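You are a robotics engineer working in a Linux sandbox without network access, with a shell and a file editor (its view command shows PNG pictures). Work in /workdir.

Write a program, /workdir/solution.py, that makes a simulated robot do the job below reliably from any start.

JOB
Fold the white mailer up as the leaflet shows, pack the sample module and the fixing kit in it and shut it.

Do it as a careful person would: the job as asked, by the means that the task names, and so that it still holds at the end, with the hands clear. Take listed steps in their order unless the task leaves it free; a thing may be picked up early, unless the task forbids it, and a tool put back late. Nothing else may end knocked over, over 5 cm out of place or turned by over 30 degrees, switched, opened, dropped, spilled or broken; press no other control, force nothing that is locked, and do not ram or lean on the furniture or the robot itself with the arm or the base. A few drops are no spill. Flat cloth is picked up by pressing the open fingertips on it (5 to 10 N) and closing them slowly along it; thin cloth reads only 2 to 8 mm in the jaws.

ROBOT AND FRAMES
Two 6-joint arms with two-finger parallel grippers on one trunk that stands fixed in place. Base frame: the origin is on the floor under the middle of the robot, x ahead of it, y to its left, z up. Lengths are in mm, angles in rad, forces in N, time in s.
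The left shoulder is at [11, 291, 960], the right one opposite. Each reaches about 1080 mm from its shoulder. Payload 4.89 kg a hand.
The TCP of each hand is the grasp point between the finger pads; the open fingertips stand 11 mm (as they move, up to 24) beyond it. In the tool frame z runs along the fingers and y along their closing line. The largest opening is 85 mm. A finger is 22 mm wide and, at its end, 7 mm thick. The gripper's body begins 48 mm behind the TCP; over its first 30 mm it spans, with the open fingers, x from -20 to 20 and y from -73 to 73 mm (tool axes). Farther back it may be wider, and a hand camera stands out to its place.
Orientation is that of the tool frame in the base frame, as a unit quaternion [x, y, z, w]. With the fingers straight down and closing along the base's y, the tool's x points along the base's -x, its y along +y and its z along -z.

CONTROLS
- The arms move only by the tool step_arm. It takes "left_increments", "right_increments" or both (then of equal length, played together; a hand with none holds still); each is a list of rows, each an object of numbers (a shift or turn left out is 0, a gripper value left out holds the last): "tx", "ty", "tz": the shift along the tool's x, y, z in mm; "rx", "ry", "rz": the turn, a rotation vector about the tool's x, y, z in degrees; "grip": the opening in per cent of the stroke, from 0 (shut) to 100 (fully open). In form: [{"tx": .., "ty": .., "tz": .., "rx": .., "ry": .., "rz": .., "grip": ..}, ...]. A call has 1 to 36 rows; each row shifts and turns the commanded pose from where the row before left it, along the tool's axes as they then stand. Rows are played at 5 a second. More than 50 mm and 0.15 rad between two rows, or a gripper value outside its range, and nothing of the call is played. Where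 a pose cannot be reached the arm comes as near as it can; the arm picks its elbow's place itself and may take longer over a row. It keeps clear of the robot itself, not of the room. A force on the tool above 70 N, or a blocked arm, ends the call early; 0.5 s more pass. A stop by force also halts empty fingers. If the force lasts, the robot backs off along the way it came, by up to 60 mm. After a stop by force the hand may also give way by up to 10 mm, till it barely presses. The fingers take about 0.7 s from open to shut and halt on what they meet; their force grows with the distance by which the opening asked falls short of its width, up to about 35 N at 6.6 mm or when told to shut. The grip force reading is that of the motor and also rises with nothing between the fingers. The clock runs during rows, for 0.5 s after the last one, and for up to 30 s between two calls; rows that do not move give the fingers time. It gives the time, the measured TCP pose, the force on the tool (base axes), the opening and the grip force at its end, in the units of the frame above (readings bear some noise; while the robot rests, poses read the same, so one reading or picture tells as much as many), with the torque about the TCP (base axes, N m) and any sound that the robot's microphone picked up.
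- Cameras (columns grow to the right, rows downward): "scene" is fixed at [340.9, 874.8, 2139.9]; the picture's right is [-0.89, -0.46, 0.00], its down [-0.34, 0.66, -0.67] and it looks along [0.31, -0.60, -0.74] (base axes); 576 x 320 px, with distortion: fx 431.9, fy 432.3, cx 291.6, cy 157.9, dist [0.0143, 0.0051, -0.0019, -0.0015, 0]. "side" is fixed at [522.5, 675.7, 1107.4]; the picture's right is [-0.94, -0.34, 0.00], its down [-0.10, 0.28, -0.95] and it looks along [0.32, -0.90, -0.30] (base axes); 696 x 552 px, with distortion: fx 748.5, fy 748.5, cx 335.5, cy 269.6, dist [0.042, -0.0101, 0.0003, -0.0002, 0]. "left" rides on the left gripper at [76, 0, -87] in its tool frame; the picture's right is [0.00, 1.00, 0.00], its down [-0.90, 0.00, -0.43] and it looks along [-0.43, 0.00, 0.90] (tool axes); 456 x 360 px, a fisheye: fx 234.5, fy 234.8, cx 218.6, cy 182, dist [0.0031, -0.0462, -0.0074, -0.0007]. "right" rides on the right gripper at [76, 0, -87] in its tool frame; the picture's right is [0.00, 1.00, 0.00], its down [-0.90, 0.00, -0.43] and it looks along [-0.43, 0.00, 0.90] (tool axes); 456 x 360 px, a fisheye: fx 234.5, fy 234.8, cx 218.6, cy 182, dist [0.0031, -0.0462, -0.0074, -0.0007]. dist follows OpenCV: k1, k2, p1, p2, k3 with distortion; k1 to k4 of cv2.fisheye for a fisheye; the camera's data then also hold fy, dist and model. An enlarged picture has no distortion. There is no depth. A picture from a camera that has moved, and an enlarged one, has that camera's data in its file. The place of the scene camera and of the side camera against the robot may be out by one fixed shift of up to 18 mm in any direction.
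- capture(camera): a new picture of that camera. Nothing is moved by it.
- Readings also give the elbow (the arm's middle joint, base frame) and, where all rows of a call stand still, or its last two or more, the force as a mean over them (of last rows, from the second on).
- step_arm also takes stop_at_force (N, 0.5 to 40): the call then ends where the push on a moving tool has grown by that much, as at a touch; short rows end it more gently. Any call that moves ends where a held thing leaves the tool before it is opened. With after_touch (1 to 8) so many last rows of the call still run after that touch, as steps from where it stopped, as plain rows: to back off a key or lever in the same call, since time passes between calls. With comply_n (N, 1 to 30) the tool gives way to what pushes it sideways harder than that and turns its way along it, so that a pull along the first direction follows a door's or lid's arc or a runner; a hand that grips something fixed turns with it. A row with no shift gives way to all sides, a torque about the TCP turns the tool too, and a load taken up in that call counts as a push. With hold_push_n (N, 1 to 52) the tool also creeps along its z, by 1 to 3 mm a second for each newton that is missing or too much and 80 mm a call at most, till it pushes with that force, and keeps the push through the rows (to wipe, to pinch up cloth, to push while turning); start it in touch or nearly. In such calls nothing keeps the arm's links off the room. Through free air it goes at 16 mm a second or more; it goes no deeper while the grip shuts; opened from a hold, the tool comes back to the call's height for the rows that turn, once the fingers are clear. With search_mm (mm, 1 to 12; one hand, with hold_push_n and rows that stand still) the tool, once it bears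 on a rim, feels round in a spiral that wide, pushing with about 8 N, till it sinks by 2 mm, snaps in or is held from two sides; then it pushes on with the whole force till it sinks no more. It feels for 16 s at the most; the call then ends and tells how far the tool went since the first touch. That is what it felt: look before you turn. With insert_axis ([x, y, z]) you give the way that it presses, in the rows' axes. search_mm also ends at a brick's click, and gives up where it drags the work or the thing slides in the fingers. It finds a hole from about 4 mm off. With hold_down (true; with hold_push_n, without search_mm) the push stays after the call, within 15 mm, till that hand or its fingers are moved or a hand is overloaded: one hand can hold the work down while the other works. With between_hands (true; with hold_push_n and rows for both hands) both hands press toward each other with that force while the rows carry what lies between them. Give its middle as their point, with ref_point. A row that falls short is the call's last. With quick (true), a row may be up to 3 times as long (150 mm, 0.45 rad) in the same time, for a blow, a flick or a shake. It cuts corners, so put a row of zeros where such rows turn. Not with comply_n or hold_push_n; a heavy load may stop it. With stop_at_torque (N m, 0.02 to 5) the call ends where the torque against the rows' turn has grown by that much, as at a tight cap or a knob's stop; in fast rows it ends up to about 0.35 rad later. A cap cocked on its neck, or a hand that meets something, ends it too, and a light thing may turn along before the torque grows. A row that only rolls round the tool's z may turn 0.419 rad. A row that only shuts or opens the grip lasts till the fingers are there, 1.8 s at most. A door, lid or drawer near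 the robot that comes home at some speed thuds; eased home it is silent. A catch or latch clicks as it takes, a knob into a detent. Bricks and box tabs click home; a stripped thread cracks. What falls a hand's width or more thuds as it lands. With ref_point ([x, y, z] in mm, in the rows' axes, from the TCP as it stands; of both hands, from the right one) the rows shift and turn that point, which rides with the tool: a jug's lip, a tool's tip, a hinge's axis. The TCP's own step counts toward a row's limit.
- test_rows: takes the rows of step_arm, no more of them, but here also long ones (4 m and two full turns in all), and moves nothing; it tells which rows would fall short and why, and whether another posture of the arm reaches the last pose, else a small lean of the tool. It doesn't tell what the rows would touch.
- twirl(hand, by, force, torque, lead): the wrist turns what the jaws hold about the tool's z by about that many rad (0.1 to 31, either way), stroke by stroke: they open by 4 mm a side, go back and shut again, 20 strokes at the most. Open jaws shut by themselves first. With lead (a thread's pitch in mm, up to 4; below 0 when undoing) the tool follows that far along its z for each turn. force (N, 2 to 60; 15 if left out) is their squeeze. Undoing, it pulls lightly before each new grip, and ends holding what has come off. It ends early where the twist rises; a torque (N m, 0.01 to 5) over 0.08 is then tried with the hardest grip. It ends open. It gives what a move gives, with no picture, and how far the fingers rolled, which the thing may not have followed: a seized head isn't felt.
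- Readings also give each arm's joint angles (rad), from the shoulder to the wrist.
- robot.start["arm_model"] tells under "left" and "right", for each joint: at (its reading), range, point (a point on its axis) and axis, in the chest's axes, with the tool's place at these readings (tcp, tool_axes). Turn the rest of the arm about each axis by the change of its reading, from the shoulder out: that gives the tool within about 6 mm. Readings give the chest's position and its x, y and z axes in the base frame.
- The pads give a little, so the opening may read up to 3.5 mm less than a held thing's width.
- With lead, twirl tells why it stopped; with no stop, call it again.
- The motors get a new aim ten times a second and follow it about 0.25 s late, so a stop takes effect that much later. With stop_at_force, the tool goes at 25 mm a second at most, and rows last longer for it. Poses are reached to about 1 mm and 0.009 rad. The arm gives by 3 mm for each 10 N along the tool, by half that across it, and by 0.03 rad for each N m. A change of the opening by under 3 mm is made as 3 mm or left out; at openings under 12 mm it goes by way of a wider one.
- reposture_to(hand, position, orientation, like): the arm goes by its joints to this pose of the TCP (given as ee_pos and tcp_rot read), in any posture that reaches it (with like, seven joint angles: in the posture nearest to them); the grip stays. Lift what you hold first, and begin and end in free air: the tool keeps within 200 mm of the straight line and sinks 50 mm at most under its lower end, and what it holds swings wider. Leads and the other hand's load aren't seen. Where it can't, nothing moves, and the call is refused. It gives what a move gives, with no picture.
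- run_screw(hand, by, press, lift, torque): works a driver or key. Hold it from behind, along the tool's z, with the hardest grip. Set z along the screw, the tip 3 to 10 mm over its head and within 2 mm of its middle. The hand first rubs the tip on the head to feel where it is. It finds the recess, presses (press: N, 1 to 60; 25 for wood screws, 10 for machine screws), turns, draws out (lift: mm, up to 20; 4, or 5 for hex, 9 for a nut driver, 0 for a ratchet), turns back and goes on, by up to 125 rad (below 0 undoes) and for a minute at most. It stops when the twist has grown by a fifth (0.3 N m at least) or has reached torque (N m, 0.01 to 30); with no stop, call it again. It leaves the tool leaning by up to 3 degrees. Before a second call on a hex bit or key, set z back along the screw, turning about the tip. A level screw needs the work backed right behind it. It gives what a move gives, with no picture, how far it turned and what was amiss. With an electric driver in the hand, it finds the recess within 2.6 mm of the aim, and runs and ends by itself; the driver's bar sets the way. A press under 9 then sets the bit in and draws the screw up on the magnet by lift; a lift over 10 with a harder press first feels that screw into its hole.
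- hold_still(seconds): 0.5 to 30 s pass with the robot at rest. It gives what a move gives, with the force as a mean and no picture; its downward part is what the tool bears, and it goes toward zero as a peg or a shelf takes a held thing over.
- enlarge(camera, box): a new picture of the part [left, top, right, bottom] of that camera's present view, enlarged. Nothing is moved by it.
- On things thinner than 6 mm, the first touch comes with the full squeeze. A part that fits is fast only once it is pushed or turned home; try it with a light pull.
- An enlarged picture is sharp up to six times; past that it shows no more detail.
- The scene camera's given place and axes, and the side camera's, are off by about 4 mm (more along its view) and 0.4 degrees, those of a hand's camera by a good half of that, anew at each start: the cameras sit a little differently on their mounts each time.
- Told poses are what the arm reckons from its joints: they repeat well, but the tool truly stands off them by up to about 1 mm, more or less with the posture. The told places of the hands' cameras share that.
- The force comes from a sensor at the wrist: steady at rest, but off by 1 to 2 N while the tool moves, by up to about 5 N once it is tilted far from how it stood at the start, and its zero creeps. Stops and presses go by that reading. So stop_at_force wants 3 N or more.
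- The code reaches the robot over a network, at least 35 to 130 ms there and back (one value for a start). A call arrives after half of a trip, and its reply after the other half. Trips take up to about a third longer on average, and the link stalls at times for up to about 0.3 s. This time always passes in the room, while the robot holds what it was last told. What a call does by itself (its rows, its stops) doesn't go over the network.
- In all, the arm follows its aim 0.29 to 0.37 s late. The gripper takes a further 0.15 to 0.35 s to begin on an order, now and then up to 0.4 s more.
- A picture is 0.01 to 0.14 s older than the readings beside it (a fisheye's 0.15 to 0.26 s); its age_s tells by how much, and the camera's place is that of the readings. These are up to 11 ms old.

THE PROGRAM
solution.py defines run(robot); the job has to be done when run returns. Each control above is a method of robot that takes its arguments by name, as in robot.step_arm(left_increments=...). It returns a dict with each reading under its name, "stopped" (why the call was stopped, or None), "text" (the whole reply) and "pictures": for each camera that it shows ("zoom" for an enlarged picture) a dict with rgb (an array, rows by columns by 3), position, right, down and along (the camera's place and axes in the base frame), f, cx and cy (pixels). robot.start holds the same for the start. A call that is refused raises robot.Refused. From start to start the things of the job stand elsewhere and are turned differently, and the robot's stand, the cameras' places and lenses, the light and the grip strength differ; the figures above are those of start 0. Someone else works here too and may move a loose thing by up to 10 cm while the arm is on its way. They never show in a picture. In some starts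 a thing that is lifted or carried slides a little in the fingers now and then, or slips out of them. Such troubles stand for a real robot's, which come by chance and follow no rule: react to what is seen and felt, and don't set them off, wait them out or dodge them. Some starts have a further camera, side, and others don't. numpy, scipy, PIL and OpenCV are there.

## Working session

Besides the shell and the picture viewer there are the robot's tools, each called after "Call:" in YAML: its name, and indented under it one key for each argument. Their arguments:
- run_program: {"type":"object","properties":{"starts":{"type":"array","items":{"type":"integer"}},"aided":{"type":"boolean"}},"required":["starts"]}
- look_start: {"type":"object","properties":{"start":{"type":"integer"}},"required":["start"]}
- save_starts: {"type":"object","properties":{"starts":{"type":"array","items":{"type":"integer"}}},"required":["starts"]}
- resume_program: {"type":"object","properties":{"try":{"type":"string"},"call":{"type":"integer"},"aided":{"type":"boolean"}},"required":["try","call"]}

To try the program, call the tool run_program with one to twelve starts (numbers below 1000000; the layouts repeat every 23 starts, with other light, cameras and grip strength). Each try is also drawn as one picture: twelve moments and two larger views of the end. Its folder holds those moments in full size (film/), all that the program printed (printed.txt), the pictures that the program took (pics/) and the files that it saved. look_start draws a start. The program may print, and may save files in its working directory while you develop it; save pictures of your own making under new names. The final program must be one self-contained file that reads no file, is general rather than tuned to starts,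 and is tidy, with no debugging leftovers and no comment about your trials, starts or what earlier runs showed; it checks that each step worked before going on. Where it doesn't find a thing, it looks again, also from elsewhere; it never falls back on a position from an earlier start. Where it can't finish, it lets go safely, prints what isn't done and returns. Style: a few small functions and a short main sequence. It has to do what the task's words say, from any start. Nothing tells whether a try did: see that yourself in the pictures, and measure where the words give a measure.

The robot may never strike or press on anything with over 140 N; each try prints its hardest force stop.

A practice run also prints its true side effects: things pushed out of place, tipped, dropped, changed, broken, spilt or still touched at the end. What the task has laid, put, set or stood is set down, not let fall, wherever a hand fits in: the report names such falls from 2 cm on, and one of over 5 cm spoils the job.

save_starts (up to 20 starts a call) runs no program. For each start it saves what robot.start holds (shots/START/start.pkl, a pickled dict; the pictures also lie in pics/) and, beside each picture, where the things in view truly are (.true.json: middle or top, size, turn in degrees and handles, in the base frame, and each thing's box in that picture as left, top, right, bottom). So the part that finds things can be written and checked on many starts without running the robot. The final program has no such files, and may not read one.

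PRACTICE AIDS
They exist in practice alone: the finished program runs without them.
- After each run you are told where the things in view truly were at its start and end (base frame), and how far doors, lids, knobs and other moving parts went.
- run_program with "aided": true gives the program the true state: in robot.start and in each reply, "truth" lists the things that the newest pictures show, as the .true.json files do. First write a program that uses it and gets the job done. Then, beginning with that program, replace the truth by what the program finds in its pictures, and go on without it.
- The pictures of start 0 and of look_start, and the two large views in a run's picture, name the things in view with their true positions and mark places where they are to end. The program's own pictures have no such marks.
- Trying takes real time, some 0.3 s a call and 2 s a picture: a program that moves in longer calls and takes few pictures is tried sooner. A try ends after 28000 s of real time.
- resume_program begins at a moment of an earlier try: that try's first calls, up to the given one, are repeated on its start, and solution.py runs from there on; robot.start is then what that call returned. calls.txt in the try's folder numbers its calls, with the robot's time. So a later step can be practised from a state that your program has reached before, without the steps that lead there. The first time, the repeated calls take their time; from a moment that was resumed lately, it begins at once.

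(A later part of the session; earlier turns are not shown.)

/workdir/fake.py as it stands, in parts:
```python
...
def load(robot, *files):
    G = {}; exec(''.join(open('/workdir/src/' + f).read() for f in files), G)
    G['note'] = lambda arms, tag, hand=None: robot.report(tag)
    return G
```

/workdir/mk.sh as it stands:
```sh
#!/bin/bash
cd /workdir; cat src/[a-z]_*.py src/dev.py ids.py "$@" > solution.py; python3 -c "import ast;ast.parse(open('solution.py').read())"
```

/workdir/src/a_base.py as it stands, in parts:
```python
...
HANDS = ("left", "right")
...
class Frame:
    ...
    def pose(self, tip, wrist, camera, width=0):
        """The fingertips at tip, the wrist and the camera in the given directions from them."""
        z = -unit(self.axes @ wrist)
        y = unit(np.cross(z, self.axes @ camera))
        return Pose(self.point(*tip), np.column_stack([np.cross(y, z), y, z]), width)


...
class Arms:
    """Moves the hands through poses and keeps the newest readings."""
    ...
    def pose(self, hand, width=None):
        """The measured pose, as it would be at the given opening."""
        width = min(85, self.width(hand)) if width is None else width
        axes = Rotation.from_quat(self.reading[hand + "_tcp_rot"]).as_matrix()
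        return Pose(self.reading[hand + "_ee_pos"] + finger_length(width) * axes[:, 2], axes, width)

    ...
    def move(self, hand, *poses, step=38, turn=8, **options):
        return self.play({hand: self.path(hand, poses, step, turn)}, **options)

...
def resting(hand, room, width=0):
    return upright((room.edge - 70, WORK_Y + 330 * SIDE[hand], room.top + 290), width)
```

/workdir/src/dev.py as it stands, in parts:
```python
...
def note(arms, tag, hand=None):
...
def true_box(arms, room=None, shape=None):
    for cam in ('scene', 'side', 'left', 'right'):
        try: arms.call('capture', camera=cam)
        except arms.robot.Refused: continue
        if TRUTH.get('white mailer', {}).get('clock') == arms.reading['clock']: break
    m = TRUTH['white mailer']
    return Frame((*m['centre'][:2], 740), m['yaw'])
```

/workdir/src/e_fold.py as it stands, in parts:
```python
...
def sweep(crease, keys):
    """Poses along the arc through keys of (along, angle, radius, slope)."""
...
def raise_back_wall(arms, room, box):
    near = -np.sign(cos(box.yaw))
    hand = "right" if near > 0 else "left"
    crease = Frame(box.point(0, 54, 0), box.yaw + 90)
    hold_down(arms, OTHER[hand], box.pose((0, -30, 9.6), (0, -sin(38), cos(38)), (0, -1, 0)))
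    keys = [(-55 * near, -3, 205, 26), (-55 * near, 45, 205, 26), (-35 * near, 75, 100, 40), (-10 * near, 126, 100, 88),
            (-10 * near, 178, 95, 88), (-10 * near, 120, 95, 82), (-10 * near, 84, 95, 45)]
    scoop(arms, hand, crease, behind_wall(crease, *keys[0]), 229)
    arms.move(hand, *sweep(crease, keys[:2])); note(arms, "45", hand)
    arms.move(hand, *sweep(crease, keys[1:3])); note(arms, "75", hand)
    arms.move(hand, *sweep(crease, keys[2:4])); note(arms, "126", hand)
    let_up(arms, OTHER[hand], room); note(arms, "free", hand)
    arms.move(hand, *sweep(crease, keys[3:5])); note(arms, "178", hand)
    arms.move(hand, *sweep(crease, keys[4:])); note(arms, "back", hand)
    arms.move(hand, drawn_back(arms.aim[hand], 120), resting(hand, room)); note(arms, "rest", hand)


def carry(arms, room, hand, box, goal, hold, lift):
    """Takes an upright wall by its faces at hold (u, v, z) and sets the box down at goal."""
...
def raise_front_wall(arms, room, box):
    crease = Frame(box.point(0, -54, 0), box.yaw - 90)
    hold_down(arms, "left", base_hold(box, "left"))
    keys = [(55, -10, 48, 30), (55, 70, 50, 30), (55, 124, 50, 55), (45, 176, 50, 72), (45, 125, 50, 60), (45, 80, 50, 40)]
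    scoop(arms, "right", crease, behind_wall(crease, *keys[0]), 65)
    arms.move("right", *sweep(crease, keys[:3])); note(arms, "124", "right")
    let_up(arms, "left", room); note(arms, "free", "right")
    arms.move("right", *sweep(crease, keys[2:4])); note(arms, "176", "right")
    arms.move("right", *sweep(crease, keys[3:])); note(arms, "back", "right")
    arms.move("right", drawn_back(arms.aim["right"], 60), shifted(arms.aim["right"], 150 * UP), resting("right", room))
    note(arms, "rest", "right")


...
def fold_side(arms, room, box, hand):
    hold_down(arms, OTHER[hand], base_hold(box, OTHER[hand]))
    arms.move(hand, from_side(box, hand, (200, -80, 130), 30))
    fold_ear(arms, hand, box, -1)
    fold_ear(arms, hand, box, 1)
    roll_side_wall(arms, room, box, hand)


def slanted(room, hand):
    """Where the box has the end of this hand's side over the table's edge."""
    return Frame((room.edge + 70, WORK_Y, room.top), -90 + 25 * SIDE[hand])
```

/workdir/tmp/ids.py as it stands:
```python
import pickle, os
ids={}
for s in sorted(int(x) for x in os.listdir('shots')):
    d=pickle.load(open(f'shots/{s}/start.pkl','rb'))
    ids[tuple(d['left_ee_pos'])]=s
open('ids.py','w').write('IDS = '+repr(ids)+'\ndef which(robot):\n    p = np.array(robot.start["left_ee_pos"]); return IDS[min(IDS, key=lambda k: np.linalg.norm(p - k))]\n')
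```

```bash
cd /workdir && cat src/d_push.py src/dev.py exp/e9.py exp/e11.py ids.py && cat model.py
```

```text
# ---------------------------------------------------------------- sliding the flat blank

SHOULDERS = {"left": 60 + 420j, "right": 60 - 420j}
REACH = 885
WORK_Y = -100
BLANK_WEIGHT_AT, BLANK_SPREAD = 55j, 145
# Inner corners of the outline, as u + v * 1j: where a fingertip sits in each, and the way that it opens.
NOOKS = [(155 + 66j, 45), (155 - 66j, -45), (128 + 122j, 5), (95 + 229j, 35)]
NOOKS += [(-place.conjugate(), 180 - way) for place, way in NOOKS]
EXTREMES = np.array([235 + 50j, 235 - 50j, 143 - 110j, 143 + 197j, 75 + 282j])
EXTREMES = np.r_[EXTREMES, -EXTREMES.conj()]


def spun(degrees):
    return np.exp(1j * np.radians(degrees))


def pushes(place, heading, edge):
    """What pushing in each nook would do to blanks at these places and headings (complex numbers).

    The axes of the results are: blank, nook, direction of the push, length of the push.
    """
    place, heading = (np.reshape(value, (-1, 1, 1, 1)) for value in (place, heading))
    nook = np.array([nook for nook, _ in NOOKS])[:, None, None]
    force = -spun(np.array([way for _, way in NOOKS])[:, None, None] + np.linspace(-50, 50, 9)[:, None])
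    arm = nook - BLANK_WEIGHT_AT
    rate = (arm.conj() * force).imag / BLANK_SPREAD**2 + 1e-9
    turn = np.exp(1j * rate * np.arange(0, 330, 15) / abs(force + 1j * rate * arm))
    weight = place + heading * (BLANK_WEIGHT_AT + force * (turn - 1) / (1j * rate))
    heading = heading * turn
    place = weight - heading * BLANK_WEIGHT_AT
    finger = place + heading * nook
    depth = np.max([np.where(point.imag < -150, point.real, 0) for point in (place + heading * e for e in EXTREMES)], 0)
    safe = (weight.real > np.minimum(edge + 50, weight.real[..., :1] - 1)) & (depth <= np.maximum(edge + 300, depth[..., :1] + 3))
    safe &= finger.real > edge + 25
    allowed = [np.logical_and.accumulate(safe & (abs(finger - SHOULDERS[hand]) < REACH), -1) for hand in HANDS]
    return place, heading, finger, allowed


def lid_misfit(place, heading, edge, spare):
    """By how many mm the blank misses lying with a corner of its lid over the table's edge, with some to spare."""
    side = np.sign(heading.real)
    corner = (place + heading * (-side * 41 + 255j)).real
    weight = (place + heading * BLANK_WEIGHT_AT).real
    slant = np.degrees(np.arctan2(heading.imag, abs(heading.real)))
    misses = (corner - edge + 12, edge + 35 - weight, 3 * (abs(slant - 25) - 20), (abs(place.imag - WORK_Y) - 90) / 2)
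    return sum(np.maximum(miss + spare, 0) for miss in misses)


def plan_push(box, edge):
    """The hand, the nook and the fingertip's way for the first of up to two pushes that bring the blank there."""
    place, heading, finger, allowed = pushes(complex(*box.origin[:2]), spun(box.yaw), edge)
    options = np.argwhere((allowed[0] | allowed[1])[0, ..., 1:]) + (0, 0, 1)
    if not len(options):
        raise Trouble("the blank is out of reach")
    costs = []
    for nook, way, length in options:
        first = place[0, nook, way, length], heading[0, nook, way, length]
        places, headings, _, further = pushes(*first, edge)
        second = np.where(further[0] | further[1], lid_misfit(places, headings, edge, 25), 1e3) + 0.6 * np.arange(places.shape[-1])
        costs.append(0.5 * length + min(lid_misfit(*first, edge, 25), second.min() + 20))
    nook, way, length = options[np.argmin(costs)]
    track = finger[0, nook, way, :length + 1]
    hand = min(HANDS, key=lambda hand: abs(track - SHOULDERS[hand]).max())
    start = track[0] + 16 * spun(box.yaw + NOOKS[nook][1])
    return hand, np.r_[start, track], (place[0, nook, way, length], np.angle(heading[0, nook, way, length], deg=True))


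def push_along(arms, room, hand, track):
    """Draws the shut fingertips along the mat. They bear on it lightly, else they would climb onto the card."""
    start = upright((track[0].real, track[0].imag, room.top))
    arms.move(hand, shifted(start, 120 * UP), shifted(start, 8 * UP))
    unloaded = arms.force(hand)[2]
    arms.move(hand, shifted(start, -8 * UP), step=2, stop_at_force=4)
    mat = arms.aim[hand].tip[2]
    height = mat - 2
    arms.move(hand, shifted(arms.aim[hand], -2 * UP))
    for first in range(1, len(track), 4):
        way = [upright((point.real, point.imag, height)) for point in track[first:first + 4]]
        if arms.move(hand, *way, step=8, stop_at_force=20) or arms.pose(hand).tip[2] > mat + 2:
            break
        height += np.clip((arms.force(hand)[2] - unloaded - 6) / 3, -1, 1)
    note(arms, f"pushed z={arms.pose(hand).tip[2] - mat:.1f} {hand} {first}/{len(track)}", hand)
    arms.move(hand, shifted(arms.aim[hand], 10 * UP), step=5)
    arms.move(hand, shifted(arms.aim[hand], 140 * UP), resting(hand, room))


def slide_to_edge(arms, room):
    """Pushes the blank by its inner corners till a corner of its lid lies over the table's edge."""
    for _ in range(6):
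        box = find_box(arms, room, FLAT)
        if lid_misfit(complex(*box.origin[:2]), spun(box.yaw), room.edge, 0) == 0:
            return box
        hand, track, plan = plan_push(box, room.edge)
        note(arms, f"plan {plan[0]:.0f} {plan[1]:.0f}")
        push_along(arms, room, hand, track)
    raise Trouble("the blank could not be slid to the table's edge")


# ---- development only
import types
np.set_printoptions(precision=1, suppress=True, linewidth=160)
PARTS = dict(F='front wall', B='back wall', L='lid', T='tuck flap', lo='left outer wall', lt='left wall top', li='left inner wall', ro='right outer wall', rt='right wall top', ri='right inner wall', lfe='left front ear', rfe='right front ear', lbe='left back ear', rbe='right back ear', lw='left lid wing', rw='right lid wing')
TRUTH = {}; COUNT = [0]; SHOWN = {}; QUIET = [False]
_call = Arms.call
def _keep(self, reply):
    for t in reply.get('truth') or []: TRUTH[t['name'].replace('white mailer ', '')] = dict(t, clock=self.reading['clock'])
def _logged(self, control, **kw):
    COUNT[0] += 1
    reply = _call(self, control, **kw); _keep(self, reply)
    extra = [e for e in reply['text'].split('chest axes')[-1].split('\n')[1:] if e and not e.startswith('stops so far') and 'as was asked' not in e] if 'chest axes' in reply['text'] else []
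    if extra: print(f'   #{COUNT[0]} note:', ' | '.join(extra)[:200])
    return reply
Arms.call = _logged
def note(arms, tag, hand=None):
    if QUIET[0]: return
    out = []
    for k, n in PARTS.items():
        t = TRUTH.get(n)
        if t and abs(t['now'] - SHOWN.get(k, 0)) >= 1.5: SHOWN[k] = t['now']; out.append(f"{k}={t['now']:.0f}")
    m = TRUTH.get('white mailer')
    if m:
        s = '(%d,%d,%d;%d,%d)' % (*m['centre'], m['yaw'], m['tilt'])
        if s != SHOWN.get('box'): SHOWN['box'] = s; out.append(s)
    stale = [k for k, n in PARTS.items() if n in TRUTH and TRUTH[n]['clock'] != arms.reading['clock'] and abs(TRUTH[n]['now']) > 3]
    f = '' if hand is None else 'F=%d,%d,%d w=%.1f' % (*np.round(arms.force(hand)), arms.width(hand))
    print(f"#{COUNT[0]} {tag} {f}", *out, ('?' + ','.join(stale)) if stale else '')
def true_box(arms, room=None, shape=None):
    for cam in ('scene', 'side', 'left', 'right'):
        try: arms.call('capture', camera=cam)
        except arms.robot.Refused: continue
        if TRUTH.get('white mailer', {}).get('clock') == arms.reading['clock']: break
    m = TRUTH['white mailer']
    return Frame((*m['centre'][:2], 740), m['yaw'])

find_box = true_box
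def run(robot):
    arms = Arms(robot); room = types.SimpleNamespace(edge=605, top=740)
    try:
        arms.move_both(**{h: [resting(h, room)] for h in HANDS})
        box = slide_to_edge(arms, room); note(arms, 'at edge')
        raise_back_wall(arms, room, box)
        box = true_box(arms); note(arms, 'look')
        carry(arms, room, 'right', box, slanted(room, 'right'), (0, 40, 195), 30)
        box = true_box(arms); note(arms, 'look')
        raise_front_wall(arms, room, box)
        box = true_box(arms); note(arms, 'look')
        fold_side(arms, room, box, 'right')
        box = true_box(arms); note(arms, 'look')
    except Trouble as e:
        note(arms, f'TROUBLE {e}')

def run(robot):
    arms = Arms(robot); room = types.SimpleNamespace(edge=605, top=740)
    box = Frame((673, -123, 740), 166); crease = Frame(box.point(0, 54, 0), box.yaw + 90); hand = 'right'
    arms.aim[hand] = arms.pose(hand, 0)
    try:
        arms.call('capture', camera='right')
        arms.move(hand, *sweep(crease, [(-10, 126, 100, 88), (-10, 132, 52, 88)])); note(arms, 'r52', hand)
        for a in (138, 143, 148, 153, 158, 164, 170, 176):
            arms.move(hand, behind_wall(crease, -10, a, 52, 88)); note(arms, f'{a}', hand)
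            if np.linalg.norm(arms.force(hand)) > 22: break
        for a in (140, 120, 100, 80, 60):
            arms.move(hand, behind_wall(crease, -10, a, 52, min(88, a - 38)), step=6); note(arms, f'{a}', hand)
        arms.move(hand, drawn_back(arms.aim[hand], 100)); note(arms, 'off', hand)
    except Trouble as e:
        note(arms, f'TROUBLE {e}', hand)
IDS = {(593.4, 72.5, 1036.9): 0, (556.0, 68.9, 1079.4): 1, (551.3, 99.6, 991.4): 2, (558.0, 54.8, 1057.6): 3, (644.4, 56.9, 1005.7): 4, (533.5, 172.8, 1017.7): 5, (560.5, 5.2, 1039.3): 6, (556.9, 61.8, 1063.6): 7, (434.2, 512.1, 1068.1): 8, (599.7, 7.5, 1010.0): 9, (559.8, 28.5, 1048.3): 10, (558.8, -38.4, 976.1): 11, (641.3, 41.8, 972.3): 12, (621.6, 27.2, 1012.1): 13, (434.6, 533.1, 1051.0): 14, (594.9, 84.6, 1018.3): 15, (548.8, 114.1, 985.1): 16, (542.3, 142.2, 1068.4): 17, (645.3, 48.4, 988.2): 18, (540.8, 147.7, 1039.8): 19, (592.5, 73.3, 1010.6): 20, (645.0, 51.3, 974.1): 21, (560.7, -14.2, 1069.5): 22, (574.0, 147.3, 1051.6): 23, (543.0, 138.7, 1074.7): 24, (556.7, 65.2, 1066.7): 25, (641.1, 84.4, 981.4): 26, (550.9, 103.3, 1068.2): 27, (542.5, 143.7, 1047.0): 28, (627.4, -38.3, 981.1): 29, (559.1, 42.8, 1019.5): 30, (642.2, 74.7, 982.4): 31, (551.0, 104.5, 1044.7): 32, (561.0, 11.2, 1057.9): 33, (560.1, -13.9, 1000.7): 34, (557.2, 59.6, 1041.2): 35, (560.7, 21.4, 1016.0): 36, (558.0, 56.0, 1045.5): 37, (546.1, 126.5, 1033.3): 38, (642.6, 74.5, 1004.4): 39, (556.2, 70.5, 1077.3): 47, (557.7, 55.6, 1079.2): 70, (588.0, 117.7, 1017.9): 93, (553.4, 89.0, 1035.3): 116, (660.5, 167.0, 978.8): 139}
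def which(robot):
    p = np.array(robot.start["left_ee_pos"]); return IDS[min(IDS, key=lambda k: np.linalg.norm(p - k))]
"""Offline geometry: arm kinematics, gripper shapes, blank panels, distances and drawings."""
import numpy as np, pickle, cv2
from scipy.spatial.transform import Rotation as Rot
AM = pickle.load(open('/workdir/shots/0/start.pkl', 'rb'))['arm_model']
CH = np.array([0, 0, 960.]); J = [0, 1, 3, 4, 5, 6]
def rv(w):
    t = np.linalg.norm(w)
    if t < 1e-12: return np.eye(3)
    k = w / t; K = np.array([[0, -k[2], k[1]], [k[2], 0, -k[0]], [-k[1], k[0], 0]])
    return np.eye(3) + np.sin(t) * K + (1 - np.cos(t)) * K @ K
def fk(h, q):
    m = AM[h]; R = np.eye(3); t = np.zeros(3); pts = []; axs = []
    for j, a in zip(J, q):
        p = np.array(m['point'][j]); ax = np.array(m['axis'][j])
        pts.append(R @ p + t + CH); axs.append(R @ ax)
        Q = rv(ax * (a - m['at'][j])); t = t + R @ (p - Q @ p); R = R @ Q
    return R @ np.array(m['tcp']) + t + CH, R @ np.array(m['tool_axes']).T, np.array(pts), np.array(axs)
Q0 = {h: np.array(AM[h]['at'])[J] for h in AM}
LIM = {h: np.array(AM[h]['range'])[J] for h in AM}
def ik(h, p, R, q=None, it=60):
    q = (Q0[h] if q is None else q).copy()
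    for _ in range(it):
        p1, R1, P, A = fk(h, q)
        e = np.r_[(p - p1) / 300, Rot.from_matrix(R @ R1.T).as_rotvec()]
        if np.linalg.norm(e) < 2e-4: break
        Jm = np.vstack([np.cross(A, p1 - P).T / 300, A.T])
        d = Jm.T @ np.linalg.solve(Jm @ Jm.T + 1e-4 * np.eye(6), e)
        q = np.clip(q + d * min(1, .3 / np.abs(d).max()), LIM[h][:, 0], LIM[h][:, 1])
    return q, np.linalg.norm(e) * 300
def margin(h, q):
    """smallest distance (deg) to a joint limit or a singular posture, and its name"""
    m = {f'j{i+1}': min(q[i] - LIM[h][i, 0], LIM[h][i, 1] - q[i]) for i in range(6)}
    m['wrist'] = min(abs(q[4]), np.pi - abs(q[4]))
    k = min(m, key=m.get); return np.degrees(m[k]), k
def tipz(w): return -77.5 + np.sqrt(57.5**2 - (w / 2 - 5.7)**2) + 44.5
def bar(a, b, hx, r):
    a = np.array([0, *a]); b = np.array([0, *b]); L = np.linalg.norm(b - a); z = (b - a) / L
    return (a + b) / 2, np.column_stack([[1, 0, 0], np.cross(z, [1, 0, 0]), z]), np.array([hx, r, L / 2 + r * .7])
def aab(x, y, z):
    lo = np.array([x[0], y[0], z[0]], float); hi = np.array([x[1], y[1], z[1]], float)
    return (lo + hi) / 2, np.eye(3), abs(hi - lo) / 2
def gripper(w):
    T = tipz(w); S = {}
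    ang = .8 * (1 - w / 85)
    drv = (30.6 + 31.5 * np.cos(ang) + 4.1 * np.sin(ang), -83.5 + 31.5 * np.sin(ang) - 4.1 * np.cos(ang))
    for s, n in ((1, '+'), (-1, '-')):
        S['pad' + n] = aab((-11, 11), (s * w / 2, s * (w / 2 + 7)), (T - 37.5, T))
        S['finger' + n] = aab((-7.5, 7.5), (s * (w / 2 + 7), s * (w / 2 + 13.5)), (T - 44, T - 6))
        fo = (s * (w / 2 + 25.5), T - 51); sp = (s * (w / 2 + 7.5), T - 44.5)
        S['heel' + n] = bar(sp, fo, 13.5, 6)
        S['coupler' + n] = bar(fo, (s * drv[0], drv[1]), 13.5, 6)
        S['link' + n] = bar(sp, (s * 13.2, -77.5), 19.5, 6)
        S['driver' + n] = bar((s * 30.6, -83.5), (s * drv[0], drv[1]), 8, 7)
    S['palm'] = aab((-15, 15), (-22, 22), (-70, -50)); S['palm2'] = aab((-18, 18), (-42, 42), (-100, -70))
    S['camera'] = aab((62, 106), (-14, 14), (-125, -82)); S['bracket'] = aab((35, 70), (-6, 6), (-128, -108))
    S['block'] = aab((-55, -32), (-15, 15), (-127, -84))
    return S
def _boxpts(hs, step=6):
    g = [np.linspace(-h, h, max(2, int(2 * h / step) + 1)) for h in hs]
    P = np.stack(np.meshgrid(*g, indexing='ij'), -1).reshape(-1, 3)
    return P[(np.abs(np.abs(P) - hs) < 1e-6).any(1)]
class Box:
    def __init__(s, n, c, R, h): s.n, s.c, s.R, s.h = n, c, R, h; s.rad = np.linalg.norm(h)
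    def pts(s): return s.c + _boxpts(s.h) @ s.R.T
    def sdf(s, P):
        d = np.abs((P - s.c) @ s.R) - s.h
        return np.linalg.norm(np.maximum(d, 0), axis=1) + np.minimum(d.max(1), 0)
    def faces(s):
        F = []
        for i in range(3):
            j, k = (i + 1) % 3, (i + 2) % 3
            for sg in (1, -1):
                F.append(np.array([s.c + s.R[:, i] * sg * s.h[i] + s.R[:, j] * a * s.h[j] + s.R[:, k] * b * s.h[k] for a, b in ((1, 1), (1, -1), (-1, -1), (-1, 1))]))
        return F
class Cyl:
    def __init__(s, n, a, b, r):
        s.n, s.r = n, r; s.c = (a + b) / 2; s.L = np.linalg.norm(b - a) / 2; z = (b - a) / (2 * s.L); s.rad = np.hypot(s.L, r)
        x = np.cross(z, [.3, .5, .81]); x /= np.linalg.norm(x); s.R = np.column_stack([x, np.cross(z, x), z])
    def pts(s):
        t = np.linspace(0, 2 * np.pi, 20, endpoint=False); z = np.linspace(-s.L, s.L, int(s.L / 7) + 2)
        P = [[s.r * np.cos(a), s.r * np.sin(a), b] for a in t for b in z] + [[0, 0, s.L], [0, 0, -s.L]]
        return s.c + np.array(P) @ s.R.T
    def sdf(s, P):
        L = (P - s.c) @ s.R; d = np.column_stack([np.hypot(L[:, 0], L[:, 1]) - s.r, np.abs(L[:, 2]) - s.L])
        return np.linalg.norm(np.maximum(d, 0), axis=1) + np.minimum(d.max(1), 0)
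    def faces(s):
        t = np.linspace(0, 2 * np.pi, 13); ring = lambda z: s.c + np.column_stack([s.r * np.cos(t), s.r * np.sin(t), z + 0 * t]) @ s.R.T
        zs = np.linspace(-s.L, s.L, int(s.L / 40) + 2); F = [ring(s.L), ring(-s.L)]
        for z0, z1 in zip(zs, zs[1:]):
            a, b = ring(z0), ring(z1); F += [np.array([a[i], a[i + 1], b[i + 1], b[i]]) for i in range(12)]
        return F
class Panel:
    def __init__(s, n, o, R, poly):
        s.n, s.o, s.R, s.poly = n, o, R, np.array(poly, float)
        a, b = s.poly, np.roll(s.poly, -1, 0)
        if np.sum(a[:, 0] * b[:, 1] - a[:, 1] * b[:, 0]) < 0: s.poly = s.poly[::-1]
        m = s.poly.mean(0); s.c = o + R[:, :2] @ m; s.rad = np.linalg.norm(s.poly - m, axis=1).max() + 2
    def d2(s, Q):
        a = s.poly; e = np.roll(a, -1, 0) - a; w = Q[:, None] - a
        t = np.clip((w * e).sum(2) / (e * e).sum(1), 0, 1)
        d = np.linalg.norm(w - t[..., None] * e, axis=2).min(1)
        return np.where((e[:, 0] * w[..., 1] - e[:, 1] * w[..., 0] >= 0).all(1), -d, d)
    def sdf(s, P):
        L = (P - s.o) @ s.R; d = np.column_stack([s.d2(L[:, :2]), np.abs(L[:, 2]) - 1.4])
        return np.linalg.norm(np.maximum(d, 0), axis=1) + np.minimum(d.max(1), 0)
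    def pts(s):
        E = np.vstack([np.linspace(a, b, int(np.linalg.norm(b - a) / 3) + 2) for a, b in zip(s.poly, np.roll(s.poly, -1, 0))])
        return np.vstack([s.o + E @ s.R[:, :2].T + k * s.R[:, 2] for k in (-1.4, 1.4)])
    def faces(s):
        m = s.poly.mean(0); return [s.o + np.array([m, a, b]) @ s.R[:, :2].T for a, b in zip(s.poly, np.roll(s.poly, -1, 0))]
def hand(h, p, R, w, q=None):
    B = [Box(n, p + R @ c, R @ Q, hs) for n, (c, Q, hs) in gripper(w).items()]
    z = R[:, 2]; B += [Cyl('body', p - 100 * z, p - 195 * z, 38)]
    if q is not None:
        _, _, P, A = fk(h, q); wc = p - 242 * z
        a5 = (wc - P[4]) / np.linalg.norm(wc - P[4]); a4 = (P[4] - P[3]) / np.linalg.norm(P[4] - P[3])
        B += [Cyl('wrist3', p - 190 * z, p - 298 * z, 41), Cyl('wrist2', wc, P[4] - 58 * a5, 41), Cyl('wrist1', P[4], P[3] - 58 * a4, 41),
              Cyl('forearm', P[2], P[3], 44), Cyl('upper', P[1], P[2] + 131 * a4, 56), Cyl('elbow', P[2] - 50 * a4, P[2] + 190 * a4, 60)]
    return B
EAR = [(95, 56), (139.5, 56), (143.5, 60.5), (143.5, 100), (119, 114), (95, 116)]
WING = [(87, 121.5), (96, 122.5), (105, 126), (116, 133), (126, 143), (135, 154), (142.7, 166), (142.7, 197.5), (87, 217)]
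def _defs():
    rect = lambda a, b, c, d: [(a, c), (b, c), (b, d), (a, d)]
    D = {'base': (None, None, None, rect(-98, 98, -54, 54)),
         'F': ('base', (0, -54), (-1, 0), rect(-95, 95, -118.5, -54)), 'B': ('base', (0, 54), (1, 0), rect(-95, 95, 54, 119.1)),
         'L': ('B', (0, 119.1), (1, 0), rect(-87.5, 87.5, 119.1, 223.7)),
         'T': ('L', (0, 223.7), (1, 0), [(-82.5, 223.7), (82.5, 223.7), (82.5, 262), (76, 276), (62, 282.5), (-62, 282.5), (-76, 276), (-82.5, 262)])}
    for s, n in ((1, 'r'), (-1, 'l')):
        m = lambda P, t=1: [(s * a, t * b) for a, b in P]
        D[n + 'o'] = ('base', (s * 98.2, 0), (0, -s), m(rect(98.2, 163.3, -55, 55)))
        D[n + 't'] = (n + 'o', (s * 163.3, 0), (0, -s), m(rect(163.3, 170.1, -51, 51)))
        D[n + 'i'] = (n + 't', (s * 170.1, 0), (0, -s), m([(170.1, -51), (232.3, -48.3), (235.3, -38), (235.3, 38), (232.3, 48.3), (170.1, 51)]))
        D[n + 'fe'] = ('F', (s * 94.9, 0), (0, -s), m(EAR, -1)); D[n + 'be'] = ('B', (s * 94.9, 0), (0, -s), m(EAR))
        D[n + 'w'] = ('L', (s * 87, 0), (0, -s), m(WING))
    return D
DEFS = _defs()
def blank(C, yaw, ang):
    y = np.radians(yaw); T = {'base': (np.array([C[0], C[1], 741.5]), rv(np.array([0, 0, y])))}; out = []
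    for n, (par, pt, ax, poly) in DEFS.items():
        if par:
            o, R = T[par]; p = np.array([*pt, 0.]); Q = rv(np.array([*ax, 0.]) * np.radians(ang.get(n, 0)))
            T[n] = (o + R @ (p - Q @ p), R @ Q)
        out.append(Panel(n, *T[n], poly))
    return out
def dist(A, B, skip=(), cap=40):
    best = (cap, '', '')
    for a in A:
        for b in B:
            if np.linalg.norm(a.c - b.c) - a.rad - b.rad > best[0] or any(a.n.startswith(x) and (y == '*' or b.n == y) for x, y in skip): continue
            for o in (a, b):
                if not hasattr(o, 'P'): o.P = o.pts()
            d = min(b.sdf(a.P).min(), a.sdf(b.P).min())
            if d < best[0]: best = (round(float(d), 1), a.n, b.n)
    return best
def floor(A, skip=('pad',), edge=560):
    best = (99, '')
    for a in A:
        if a.n.startswith(skip): continue
        P = a.P if hasattr(a, 'P') else a.pts(); P = P[P[:, 0] > edge]
        if len(P) and P[:, 2].min() - 740 < best[0]: best = (round(float(P[:, 2].min() - 740), 1), a.n)
    return best
def draw(groups, C, az, el, span=300, size=420, label=''):
    a, e = np.radians([az, el]); f = -np.array([np.cos(a) * np.cos(e), np.sin(a) * np.cos(e), np.sin(e)])
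    r = np.array([-np.sin(a), np.cos(a), 0]); d = np.cross(f, r); im = np.full((size, size, 3), (70, 100, 30), np.uint8); F = []
    for G, col in groups:
        for o in G: F += [(f @ P.mean(0), P, col, o) for P in o.faces()]
    for _, P, col, o in sorted(F, key=lambda x: -x[0]):
        n = np.cross(P[1] - P[0], P[2] - P[0]); n /= np.linalg.norm(n) + 1e-9; k = .55 + .45 * abs(n @ (f * .8 + r * .45 + d * .4))
        Q = (np.column_stack([(P - C) @ r, (P - C) @ d]) * size / span + size / 2).round().astype(np.int32)
        cv2.fillConvexPoly(im, Q, [min(255, int(c * k)) for c in col])
        if isinstance(o, Panel): cv2.line(im, tuple(map(int, Q[1])), tuple(map(int, Q[2])), (0, 0, 0), 1)
    cv2.putText(im, label, (4, 14), 0, .45, (0, 255, 255), 1)
    return im
```

View /workdir/start0/pics/000_scene.png

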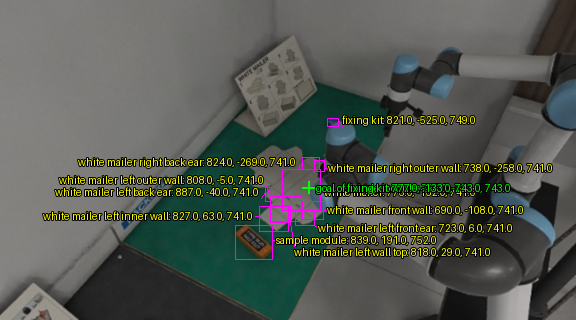

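View /workdir/start0/pics/000_side.png

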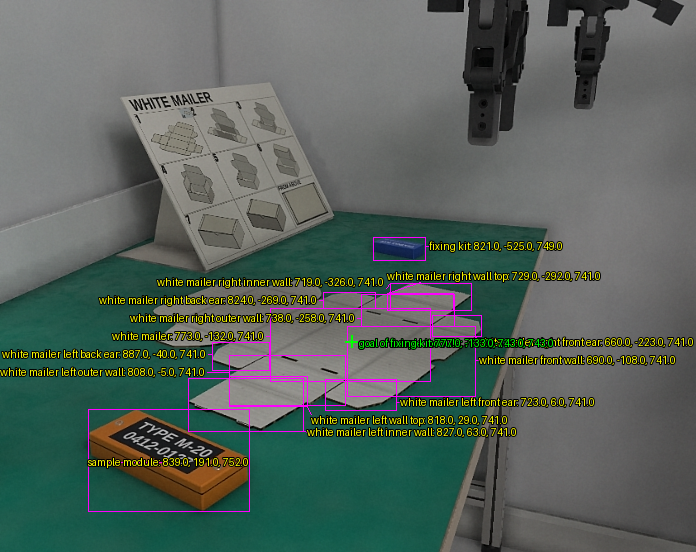

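```bash
cd /workdir && ls runs && tail -5 runs/019_start24/calls.txt | cut -c1-200 && cat runs/019_start24/printed.txt | tail -20 && cat fake.py tmp/f1.py && sed -n 1,200p lib.py | grep -n "def project" -A16
```

```text
003_start15
004_start1
005_start1
006_start1
006_start24
008_start1
008_start24
008_start47
009_start1
009_start24
010_start1
010_start24
010_start47
011_start1
011_start24
011_start47
012_start24
013_start24
013_start47
013_start70
014_start24
015_start24
016_start24
016_start47
016_start70
017_start24
018_start24
019_start24
62 129.7 s step_arm
63 131.2 s step_arm
64 132.8 s step_arm
65 135.2 s step_arm
66 136.5 s step_arm
#2 r52 F=1,-2,2 w=0.0 B=130 L=3 (673,-122,741;166,0) 
#3 138 F=-1,-2,3 w=0.0 B=135 (674,-120,741;166,0) 
#4 143 F=0,-3,6 w=0.0 B=137 lbe=-2 rbe=-2 (674,-118,742;166,0) 
#5 148 F=-1,-5,9 w=0.0 B=140 lbe=-6 rbe=-6 (675,-117,741;166,0) 
#6 153 F=-2,-6,14 w=0.0 B=143 lbe=-12 rbe=-12 
#7 158 F=-3,-10,20 w=0.0 B=146 lbe=-19 rbe=-19 
#8 140 F=0,-1,1 w=0.0 B=134 lbe=-7 rbe=-7 (675,-116,742;166,0) 
#9 120 F=0,0,0 w=0.0 B=108 (677,-110,742;165,0) 
#10 100 F=2,-1,-1 w=0.0 B=83 (678,-107,742;165,0) 
#11 80 F=1,-1,-2 w=0.0 B=81 
#12 60 F=2,-2,-2 w=0.0 
#13 off F=2,-2,-2 w=0.0 
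"""Runs solution.py on kinematics alone: reach, joint margins, hand-hand and hand-table distances."""
import sys, pickle, numpy as np
import model as M
from scipy.spatial.transform import Rotation as Rot
class Fake:
    class Refused(Exception): pass
    def __init__(s, start=24, edge=605):
        d = pickle.load(open(f'/workdir/shots/{start}/start.pkl', 'rb')); s.edge = edge; s.clock = 0; s.n = 0
        s.q = {h: np.array(d[h + '_joint angles'])[M.J] for h in ('left', 'right')}; s.w = {h: 85. for h in s.q}
        s.pose = {h: M.fk(h, s.q[h])[:2] for h in s.q}; s.start = s.reply(); s.log = []; s.reset()
    def reset(s): s.worst = dict(err=(0,), joint=(999,), hands=(99,), table=(99,), dq=(0,))
    def reply(s, **kw):
        r = dict(stopped=None, text='', clock=s.clock, pictures={}, **kw)
        for h, (p, R) in s.pose.items():
            r[h + '_ee_pos'] = p.copy(); r[h + '_tcp_rot'] = Rot.from_matrix(R).as_quat(); r[h + '_ft_force'] = [0, 0, 20]
            r[h + '_grip_width'] = max(s.w[h], 2.8)
        return r
    def shapes(s, h): return M.hand(h, *s.pose[h], s.w[h], s.q[h])
    def step_arm(s, left_increments=None, right_increments=None, **kw):
        rows = {h: r for h, r in (('left', left_increments), ('right', right_increments)) if r}; s.n += 1
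        W = s.worst
        for i in range(len(next(iter(rows.values())))):
            for h, rs in rows.items():
                r = rs[i]; p, R = s.pose[h]; t = np.array([r[k] for k in ('tx', 'ty', 'tz')]); w = np.radians([r[k] for k in ('rx', 'ry', 'rz')])
                assert np.linalg.norm(t) <= 50 and np.linalg.norm(w) <= .15, (t, w)
                s.pose[h] = (p + R @ t, R @ M.rv(w)); s.w[h] = r.get('grip', s.w[h] / .85) * .85
                q, e = M.ik(h, *s.pose[h], s.q[h]); W['dq'] = max(W['dq'], (round(np.degrees(abs(q - s.q[h]).max())), h[0])); s.q[h] = q
                m = M.margin(h, q); W['err'] = max(W['err'], (round(e), h[0])); W['joint'] = min(W['joint'], (round(m[0]), m[1], h[0]))
                W['table'] = min(W['table'], M.floor(s.shapes(h), ('pad', 'finger'), s.edge) + (h[0],))
            W['hands'] = min(W['hands'], M.dist(s.shapes('left'), s.shapes('right'), cap=60))
            s.clock += .2; s.log.append({h: (*s.pose[h], s.w[h], s.q[h]) for h in s.q})
        s.clock += .6
        return s.reply()
    def report(s, tag):
        W = s.worst; flags = []
        if W['err'][0] > 1: flags.append(f"ERR{W['err']}")
        if W['joint'][0] < 20: flags.append(f"joint{W['joint']}")
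        if W['dq'][0] > 18: flags.append(f"dq{W['dq']}")
        if W['hands'][0] < 40: flags.append(f"hands{W['hands']}")
        if W['table'][0] < 15: flags.append(f"table{W['table']}")
        if flags: print(f'{s.clock:.0f}s row{len(s.log)} {tag}', *flags)
        s.reset()
def load(robot, *files):
    G = {}; exec(''.join(open('/workdir/src/' + f).read() for f in files), G)
    G['note'] = lambda arms, tag, hand=None: robot.report(tag)
    return G
import sys,types; sys.path.insert(0,'.')
from fake import *
for edge,yaw,yc in ((605,160,-100),(565,140,-190),(630,40,-10)):
    print('--',edge,yaw)
    rb=Fake(24,edge); G=load(rb,'a_base.py','d_push.py','e_fold.py'); g=types.SimpleNamespace(**G)
    room=types.SimpleNamespace(edge=edge,top=740); arms=g.Arms(rb)
    arms.move_both(left=[g.resting('left',room)],right=[g.resting('right',room)]); rb.report('rest')
    box=g.Frame((edge+(85 if yaw==160 else 130),yc,740),yaw)
    g.raise_back_wall(arms,room,box)
    A1,A2=g.slanted(room,'right'),g.slanted(room,'left')
    g.carry(arms,room,'right' if yaw>90 else 'left',box,A1,(0,40,195),30)
    g.raise_front_wall(arms,room,A1); g.fold_side(arms,room,A1,'right')
    g.carry(arms,room,'left',A1,A2,(-20,-54,35),10); g.fold_side(arms,room,A2,'left')
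    print(rb.clock,rb.n); pickle.dump(rb.log,open(f'tmp/log{edge}.pkl','wb'))
12:def project(pic, P):
13-    P = np.asarray(P, float)
14-    d = P - pic['position']
15-    x, y, z = d @ pic['right'], d @ pic['down'], d @ pic['along']
16-    k = pic.get('dist'); fy = pic.get('fy', pic['f'])
17-    if pic.get('model') == 'fisheye':
18-        r = np.hypot(x, y) + 1e-9; t = np.arctan2(r, z)
19-        s = t * (1 + k[0]*t**2 + k[1]*t**4 + k[2]*t**6 + k[3]*t**8) / r
20-        a, b = x * s, y * s
21-    else:
22-        a, b = x / z, y / z
23-        if k is not None:
24-            r2 = a*a + b*b; s = 1 + k[0]*r2 + k[1]*r2**2 + k[4]*r2**3
25-            a, b = a*s + 2*k[2]*a*b + k[3]*(r2 + 2*a*a), b*s + k[2]*(r2 + 2*b*b) + 2*k[3]*a*b
26-    return np.stack([pic['f'] * a + pic['cx'], fy * b + pic['cy']], -1)
27-class Bot:
28-    def __init__(s, robot):
```

```bash
cd /workdir && ls runs/019_start24 runs/019_start24/film && python3 - <<'E'
import pickle
d=pickle.load(open('shots/0/start.pkl','rb'))
import json,glob
t=json.load(open(glob.glob('shots/0/pics/*side*.true.json')[0]))
for x in (t if isinstance(t,list) else t.get('things',t)): print(json.dumps(x)[:330])
E
```

```text
runs/019_start24:
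calls.txt
film
film.png
pics
printed.txt
solution.py

runs/019_start24/film:
00_0s.png
01_12s.png
02_25s.png
03_38s.png
04_50s.png
05_61s.png
06_69s.png
07_83s.png
08_96s.png
09_108s.png
10_122s.png
11_137s.png
{"name": "white mailer", "centre": [773.0, -132.0, 741.0], "size": [196.0, 108.0, 3.0], "yaw": -105.0, "tilt": 0, "foot_top_z": [740.0, 743.0], "box": [270, 308, 430, 381]}
{"name": "sample module", "centre": [839.0, 191.0, 752.0], "size": [142.0, 54.0, 24.0], "yaw": 164.0, "tilt": 0, "foot_top_z": [740.0, 764.0], "box": [88, 409, 249, 511]}
{"name": "white mailer inside", "top": [777.0, -133.0, 743.0], "size": [152.0, 81.0], "yaw": -105.0}
{"name": "fixing kit", "centre": [821.0, -525.0, 749.0], "size": [80.0, 38.0, 18.0], "yaw": -15.0, "tilt": 0, "foot_top_z": [740.0, 758.0], "box": [373, 237, 425, 260]}
{"name": "white mailer left front ear", "centre": [723.0, 6.0, 741.0], "handles": [[732.0, 22.0, 741.0]], "moves": "turns", "axis": [0.96, -0.27, 0.0], "pivot": [715.0, -17.0, 741.0], "now": -0.0, "shut_open": [90.0, 0.0], "box": [325, 379, 396, 410]}
{"name": "white mailer right front ear", "centre": [660.0, -223.0, 741.0], "handles": [[659.0, -242.0, 741.0]], "moves": "turns", "axis": [-0.96, 0.27, 0.0], "pivot": [664.0, -200.0, 741.0], "now": -0.0, "shut_open": [90.0, 0.0], "box": [432, 315, 481, 336]}
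{"name": "white mailer right inner wall", "centre": [719.0, -326.0, 741.0], "handles": [[713.0, -350.0, 741.0]], "moves": "turns", "axis": [-0.96, 0.27, 0.0], "pivot": [728.0, -295.0, 741.0], "now": 0.0, "shut_open": [90.0, 0.0], "box": [390, 283, 471, 310]}
{"name": "white mailer right wall top", "centre": [729.0, -292.0, 741.0], "moves": "turns", "axis": [-0.96, 0.27, 0.0], "pivot": [730.0, -289.0, 741.0], "now": 0.0, "shut_open": [90.0, 0.0], "box": [387, 293, 453, 310]}
{"name": "white mailer right outer wall", "centre": [738.0, -258.0, 741.0], "moves": "turns", "axis": [-0.96, 0.27, 0.0], "pivot": [747.0, -226.0, 741.0], "now": -0.0, "shut_open": [90.0, 0.0], "box": [361, 294, 454, 326]}
{"name": "white mailer front wall", "centre": [690.0, -108.0, 741.0], "moves": "turns", "axis": [0.27, 0.96, 0.0], "pivot": [721.0, -117.0, 741.0], "now": 0.0, "shut_open": [90.0, 0.0], "box": [347, 326, 475, 396]}
{"name": "white mailer left outer wall", "centre": [808.0, -5.0, 741.0], "moves": "turns", "axis": [0.96, -0.27, 0.0], "pivot": [800.0, -37.0, 741.0], "now": -0.0, "shut_open": [90.0, 0.0], "box": [229, 355, 345, 405]}
{"name": "white mailer left wall top", "centre": [818.0, 29.0, 741.0], "moves": "turns", "axis": [0.96, -0.27, 0.0], "pivot": [817.0, 26.0, 741.0], "now": 0.0, "shut_open": [90.0, 0.0], "box": [229, 376, 307, 406]}
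{"name": "white mailer left inner wall", "centre": [827.0, 63.0, 741.0], "handles": [[834.0, 87.0, 741.0]], "moves": "turns", "axis": [0.96, -0.27, 0.0], "pivot": [819.0, 32.0, 741.0], "now": 0.0, "shut_open": [90.0, 0.0], "box": [188, 378, 303, 431]}
{"name": "white mailer right back ear", "centre": [824.0, -269.0, 741.0], "handles": [[815.0, -285.0, 741.0]], "moves": "turns", "axis": [-0.96, 0.27, 0.0], "pivot": [832.0, -246.0, 741.0], "now": 0.0, "shut_open": [90.0, 0.0], "box": [323, 292, 375, 308]}
{"name": "white mailer left back ear", "centre": [887.0, -40.0, 741.0], "handles": [[888.0, -21.0, 741.0]], "moves": "turns", "axis": [0.96, -0.27, 0.0], "pivot": [883.0, -63.0, 741.0], "now": 0.0, "shut_open": [90.0, 0.0], "box": [212, 342, 269, 370]}
```

```bash
cd /workdir && python3 - <<'E'
import re
s=open('src/e_fold.py').read()
s=s.replace("""            (-10 * near, 178, 95, 88), (-10 * near, 120, 95, 82), (-10 * near, 84, 95, 45)]""","""            (-10 * near, 132, 52, 88), (-10 * near, 152, 52, 88), (-10 * near, 120, 52, 82), (-10 * near, 70, 52, 35)]""")
s=s.replace("""    arms.move(hand, *sweep(crease, keys[3:5])); note(arms, "178", hand)
    arms.move(hand, *sweep(crease, keys[4:])); note(arms, "back", hand)""","""    arms.move(hand, *sweep(crease, keys[3:6])); note(arms, "152", hand)
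    arms.move(hand, *sweep(crease, keys[5:])); note(arms, "back", hand)""")
s=s.replace("(45, 176, 50, 72), (45, 125, 50, 60), (45, 80, 50, 40)]","(45, 152, 50, 72), (45, 120, 50, 60), (45, 65, 50, 35)]")
open('src/e_fold.py','w').write(s)
E
cat > exp/e12.py <<'E'
def run(robot):
    arms = Arms(robot); room = types.SimpleNamespace(edge=605, top=740)
    for h in HANDS: arms.aim[h] = arms.pose(h, 0)
    try:
        arms.move('right', resting('right', room))
        box = true_box(arms); note(arms, 'look')
        carry(arms, room, 'right', box, slanted(room, 'right'), (0, 76, 180), 35)
        box = true_box(arms); note(arms, 'look')
        raise_front_wall(arms, room, box)
        box = true_box(arms); note(arms, 'look')
        fold_side(arms, room, box, 'right')
        box = true_box(arms); note(arms, 'look')
    except Trouble as e:
        note(arms, f'TROUBLE {e}')
E
./mk.sh exp/e12.py
```

```text
(no output)
```

Call:
resume_program:
  try: "019_start24"
  call: 66
  aided: true

```text
start 24: the program ran to its end; ended at 209 s after 29 calls; force stops 1, the hardest at 70 N; side effects: sp box is still touched; picture: runs/020_start24/film.png
truly, at the start (base frame, mm): white mailer middle [764.0, -138.0, 741.0], turned -90.0 degrees; sample module middle [703.0, 186.0, 752.0], turned 27.0 degrees; white mailer inside top [768.0, -138.0, 743.0], turned -90.0 degrees; fixing kit middle [701.0, -578.0, 749.0], turned -1.0 degrees; white mailer right inner wall middle [763.0, -340.0, 741.0], turned to 0.0 degrees (shut 90.0, open 0.0); white mailer left front ear middle [679.0, -19.0, 741.0], turned to -0.0 degrees (shut 90.0, open 0.0); white mailer right wall top middle [763.0, -305.0, 741.0], turned to 0.0 degrees (shut 90.0, open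 0.0); white mailer right front ear middle [678.0, -257.0, 741.0], turned to -0.0 degrees (shut 90.0, open 0.0); white mailer left inner wall middle [765.0, 64.0, 741.0], turned to 0.0 degrees (shut 90.0, open 0.0); white mailer left wall top middle [765.0, 29.0, 741.0], turned to 0.0 degrees (shut 90.0, open 0.0); white mailer right outer wall middle [763.0, -269.0, 741.0], turned to -0.0 degrees (shut 90.0, open 0.0); white mailer left outer wall middle [764.0, -7.0, 741.0], turned to -0.0 degrees (shut 90.0, open 0.0)
truly, at the end (base frame, mm): white mailer middle [750.0, -121.0, 741.0], turned -104.0 degrees; sample module middle [703.0, 265.0, 752.0], turned 23.0 degrees; white mailer inside top [754.0, -122.0, 743.0], turned -104.0 degrees; fixing kit middle [701.0, -578.0, 749.0], turned -1.0 degrees; white mailer back wall middle [813.0, -137.0, 772.0], turned to 70.2 degrees (shut 90.0, open 0.0); white mailer front wall middle [684.0, -104.0, 771.0], turned to 64.3 degrees (shut 90.0, open 0.0); white mailer left outer wall middle [783.0, 6.0, 742.0], turned to 0.6 degrees (shut 90.0, open 0.0); white mailer left back ear middle [845.0, -22.0, 770.0], turned to -7.2 degrees (shut 90.0, open 0.0); white mailer right inner wall middle [700.0, -316.0, 742.0], turned to 0.2 degrees (shut 90.0, open 0.0); white mailer left front ear middle [714.0, 11.0, 770.0], turned to 0.2 degrees (shut 90.0, open 0.0); white mailer lid middle [839.0, -143.0, 853.0], turned to 1.9 degrees (shut 90.0, open 0.0); white mailer left wall top middle [791.0, 41.0, 742.0], turned to 0.1 degrees (shut 90.0, open 0.0); white mailer right wall top middle [709.0, -282.0, 742.0], turned to 0.6 degrees (shut 90.0, open 0.0); white mailer left lid wing middle [867.0, -36.0, 853.0], turned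 to 0.0 degrees (shut 90.0, open 0.0); white mailer right back ear middle [767.0, -230.0, 778.0], turned to 72.5 degrees (shut 90.0, open 0.0); white mailer right front ear middle [677.0, -211.0, 779.0], turned to 62.8 degrees (shut 90.0, open 0.0)
truly, parts that move: white mailer right inner wall turns from 90 (shut) to 0 (open) degrees: 0 at the start, 0 to 0.2 on the way, 0.2 at the end; white mailer left front ear turns from 90 (shut) to 0 (open) degrees: -0 at the start, -0 to 0.2 on the way, 0.2 at the end; white mailer right wall top turns from 90 (shut) to 0 (open) degrees: 0 at the start, 0 to 0.6 on the way, 0.6 at the end; white mailer right front ear turns from 90 (shut) to 0 (open) degrees: -0 at the start, -0 to 125.7 on the way, 62.8 at the end; white mailer left inner wall turns from 90 (shut) to 0 (open) degrees: 0 at the start, 0 to 0 on the way, 0 at the end; white mailer left wall top turns from 90 (shut) to 0 (open) degrees: 0 at the start, 0 to 0.1 on the way, 0.1 at the end; white mailer right outer wall turns from 90 (shut) to 0 (open) degrees: -0 at the start, -1.2 to 0.1 on the way, 0.1 at the end; white mailer left outer wall turns from 90 (shut) to 0 (open) degrees: -0 at the start, -0 to 0.6 on the way, 0.6 at the end
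#2 look  B=81 L=3 lbe=-7 rbe=-7 (678,-107,742;165,0) 
#4 gripped F=0,0,0 w=2.7 T=5 (677,-110,742;165,0) 
#5 carried F=0,0,-1 w=2.7 B=76 T=-0 (693,-109,764;-115,11) 
#8 set F=1,0,0 w=0.0 B=81 (692,-109,741;-115,0) ?B,lbe
#9 look  ?B,lbe
#14 124 F=-2,2,1 w=0.0 F=120 (693,-109,741;-114,0) 
#15 free F=0,0,1 w=0.0 F=103 B=77 (709,-115,742;-111,0) ?lbe
#16 176 F=0,0,0 w=0.0 F=69 B=75 (748,-127,742;-102,0) 
#17 back F=1,1,0 w=0.0 F=66 (748,-127,741;-102,0) 
#18 rest F=0,0,0 w=0.0 ?B,lbe
#19 look  ?B,lbe
#24 ear F=2,-3,-1 w=0.0 B=74 rfe=126 (747,-121,741;-106,0) 
#25 left F=2,-1,-2 w=0.0 rfe=63 (747,-122,741;-106,0) 
#27 ear F=1,-3,-2 w=0.0 rbe=143 rw=9 (750,-121,741;-104,0) 
#28 left F=2,0,-2 w=0.0 B=70 rbe=72 
   #29 note: stopped in row 8 (right hand): the force on the tool passed its limit at 70 N (the readings are from after the stop); the commanded pose is now the measured one
#29 TROUBLE stopped in row 8 (right hand): the force on the tool passed its limit at 70 N (the readings are from after the stop); the commanded pose is now the measured one  ?rw
```

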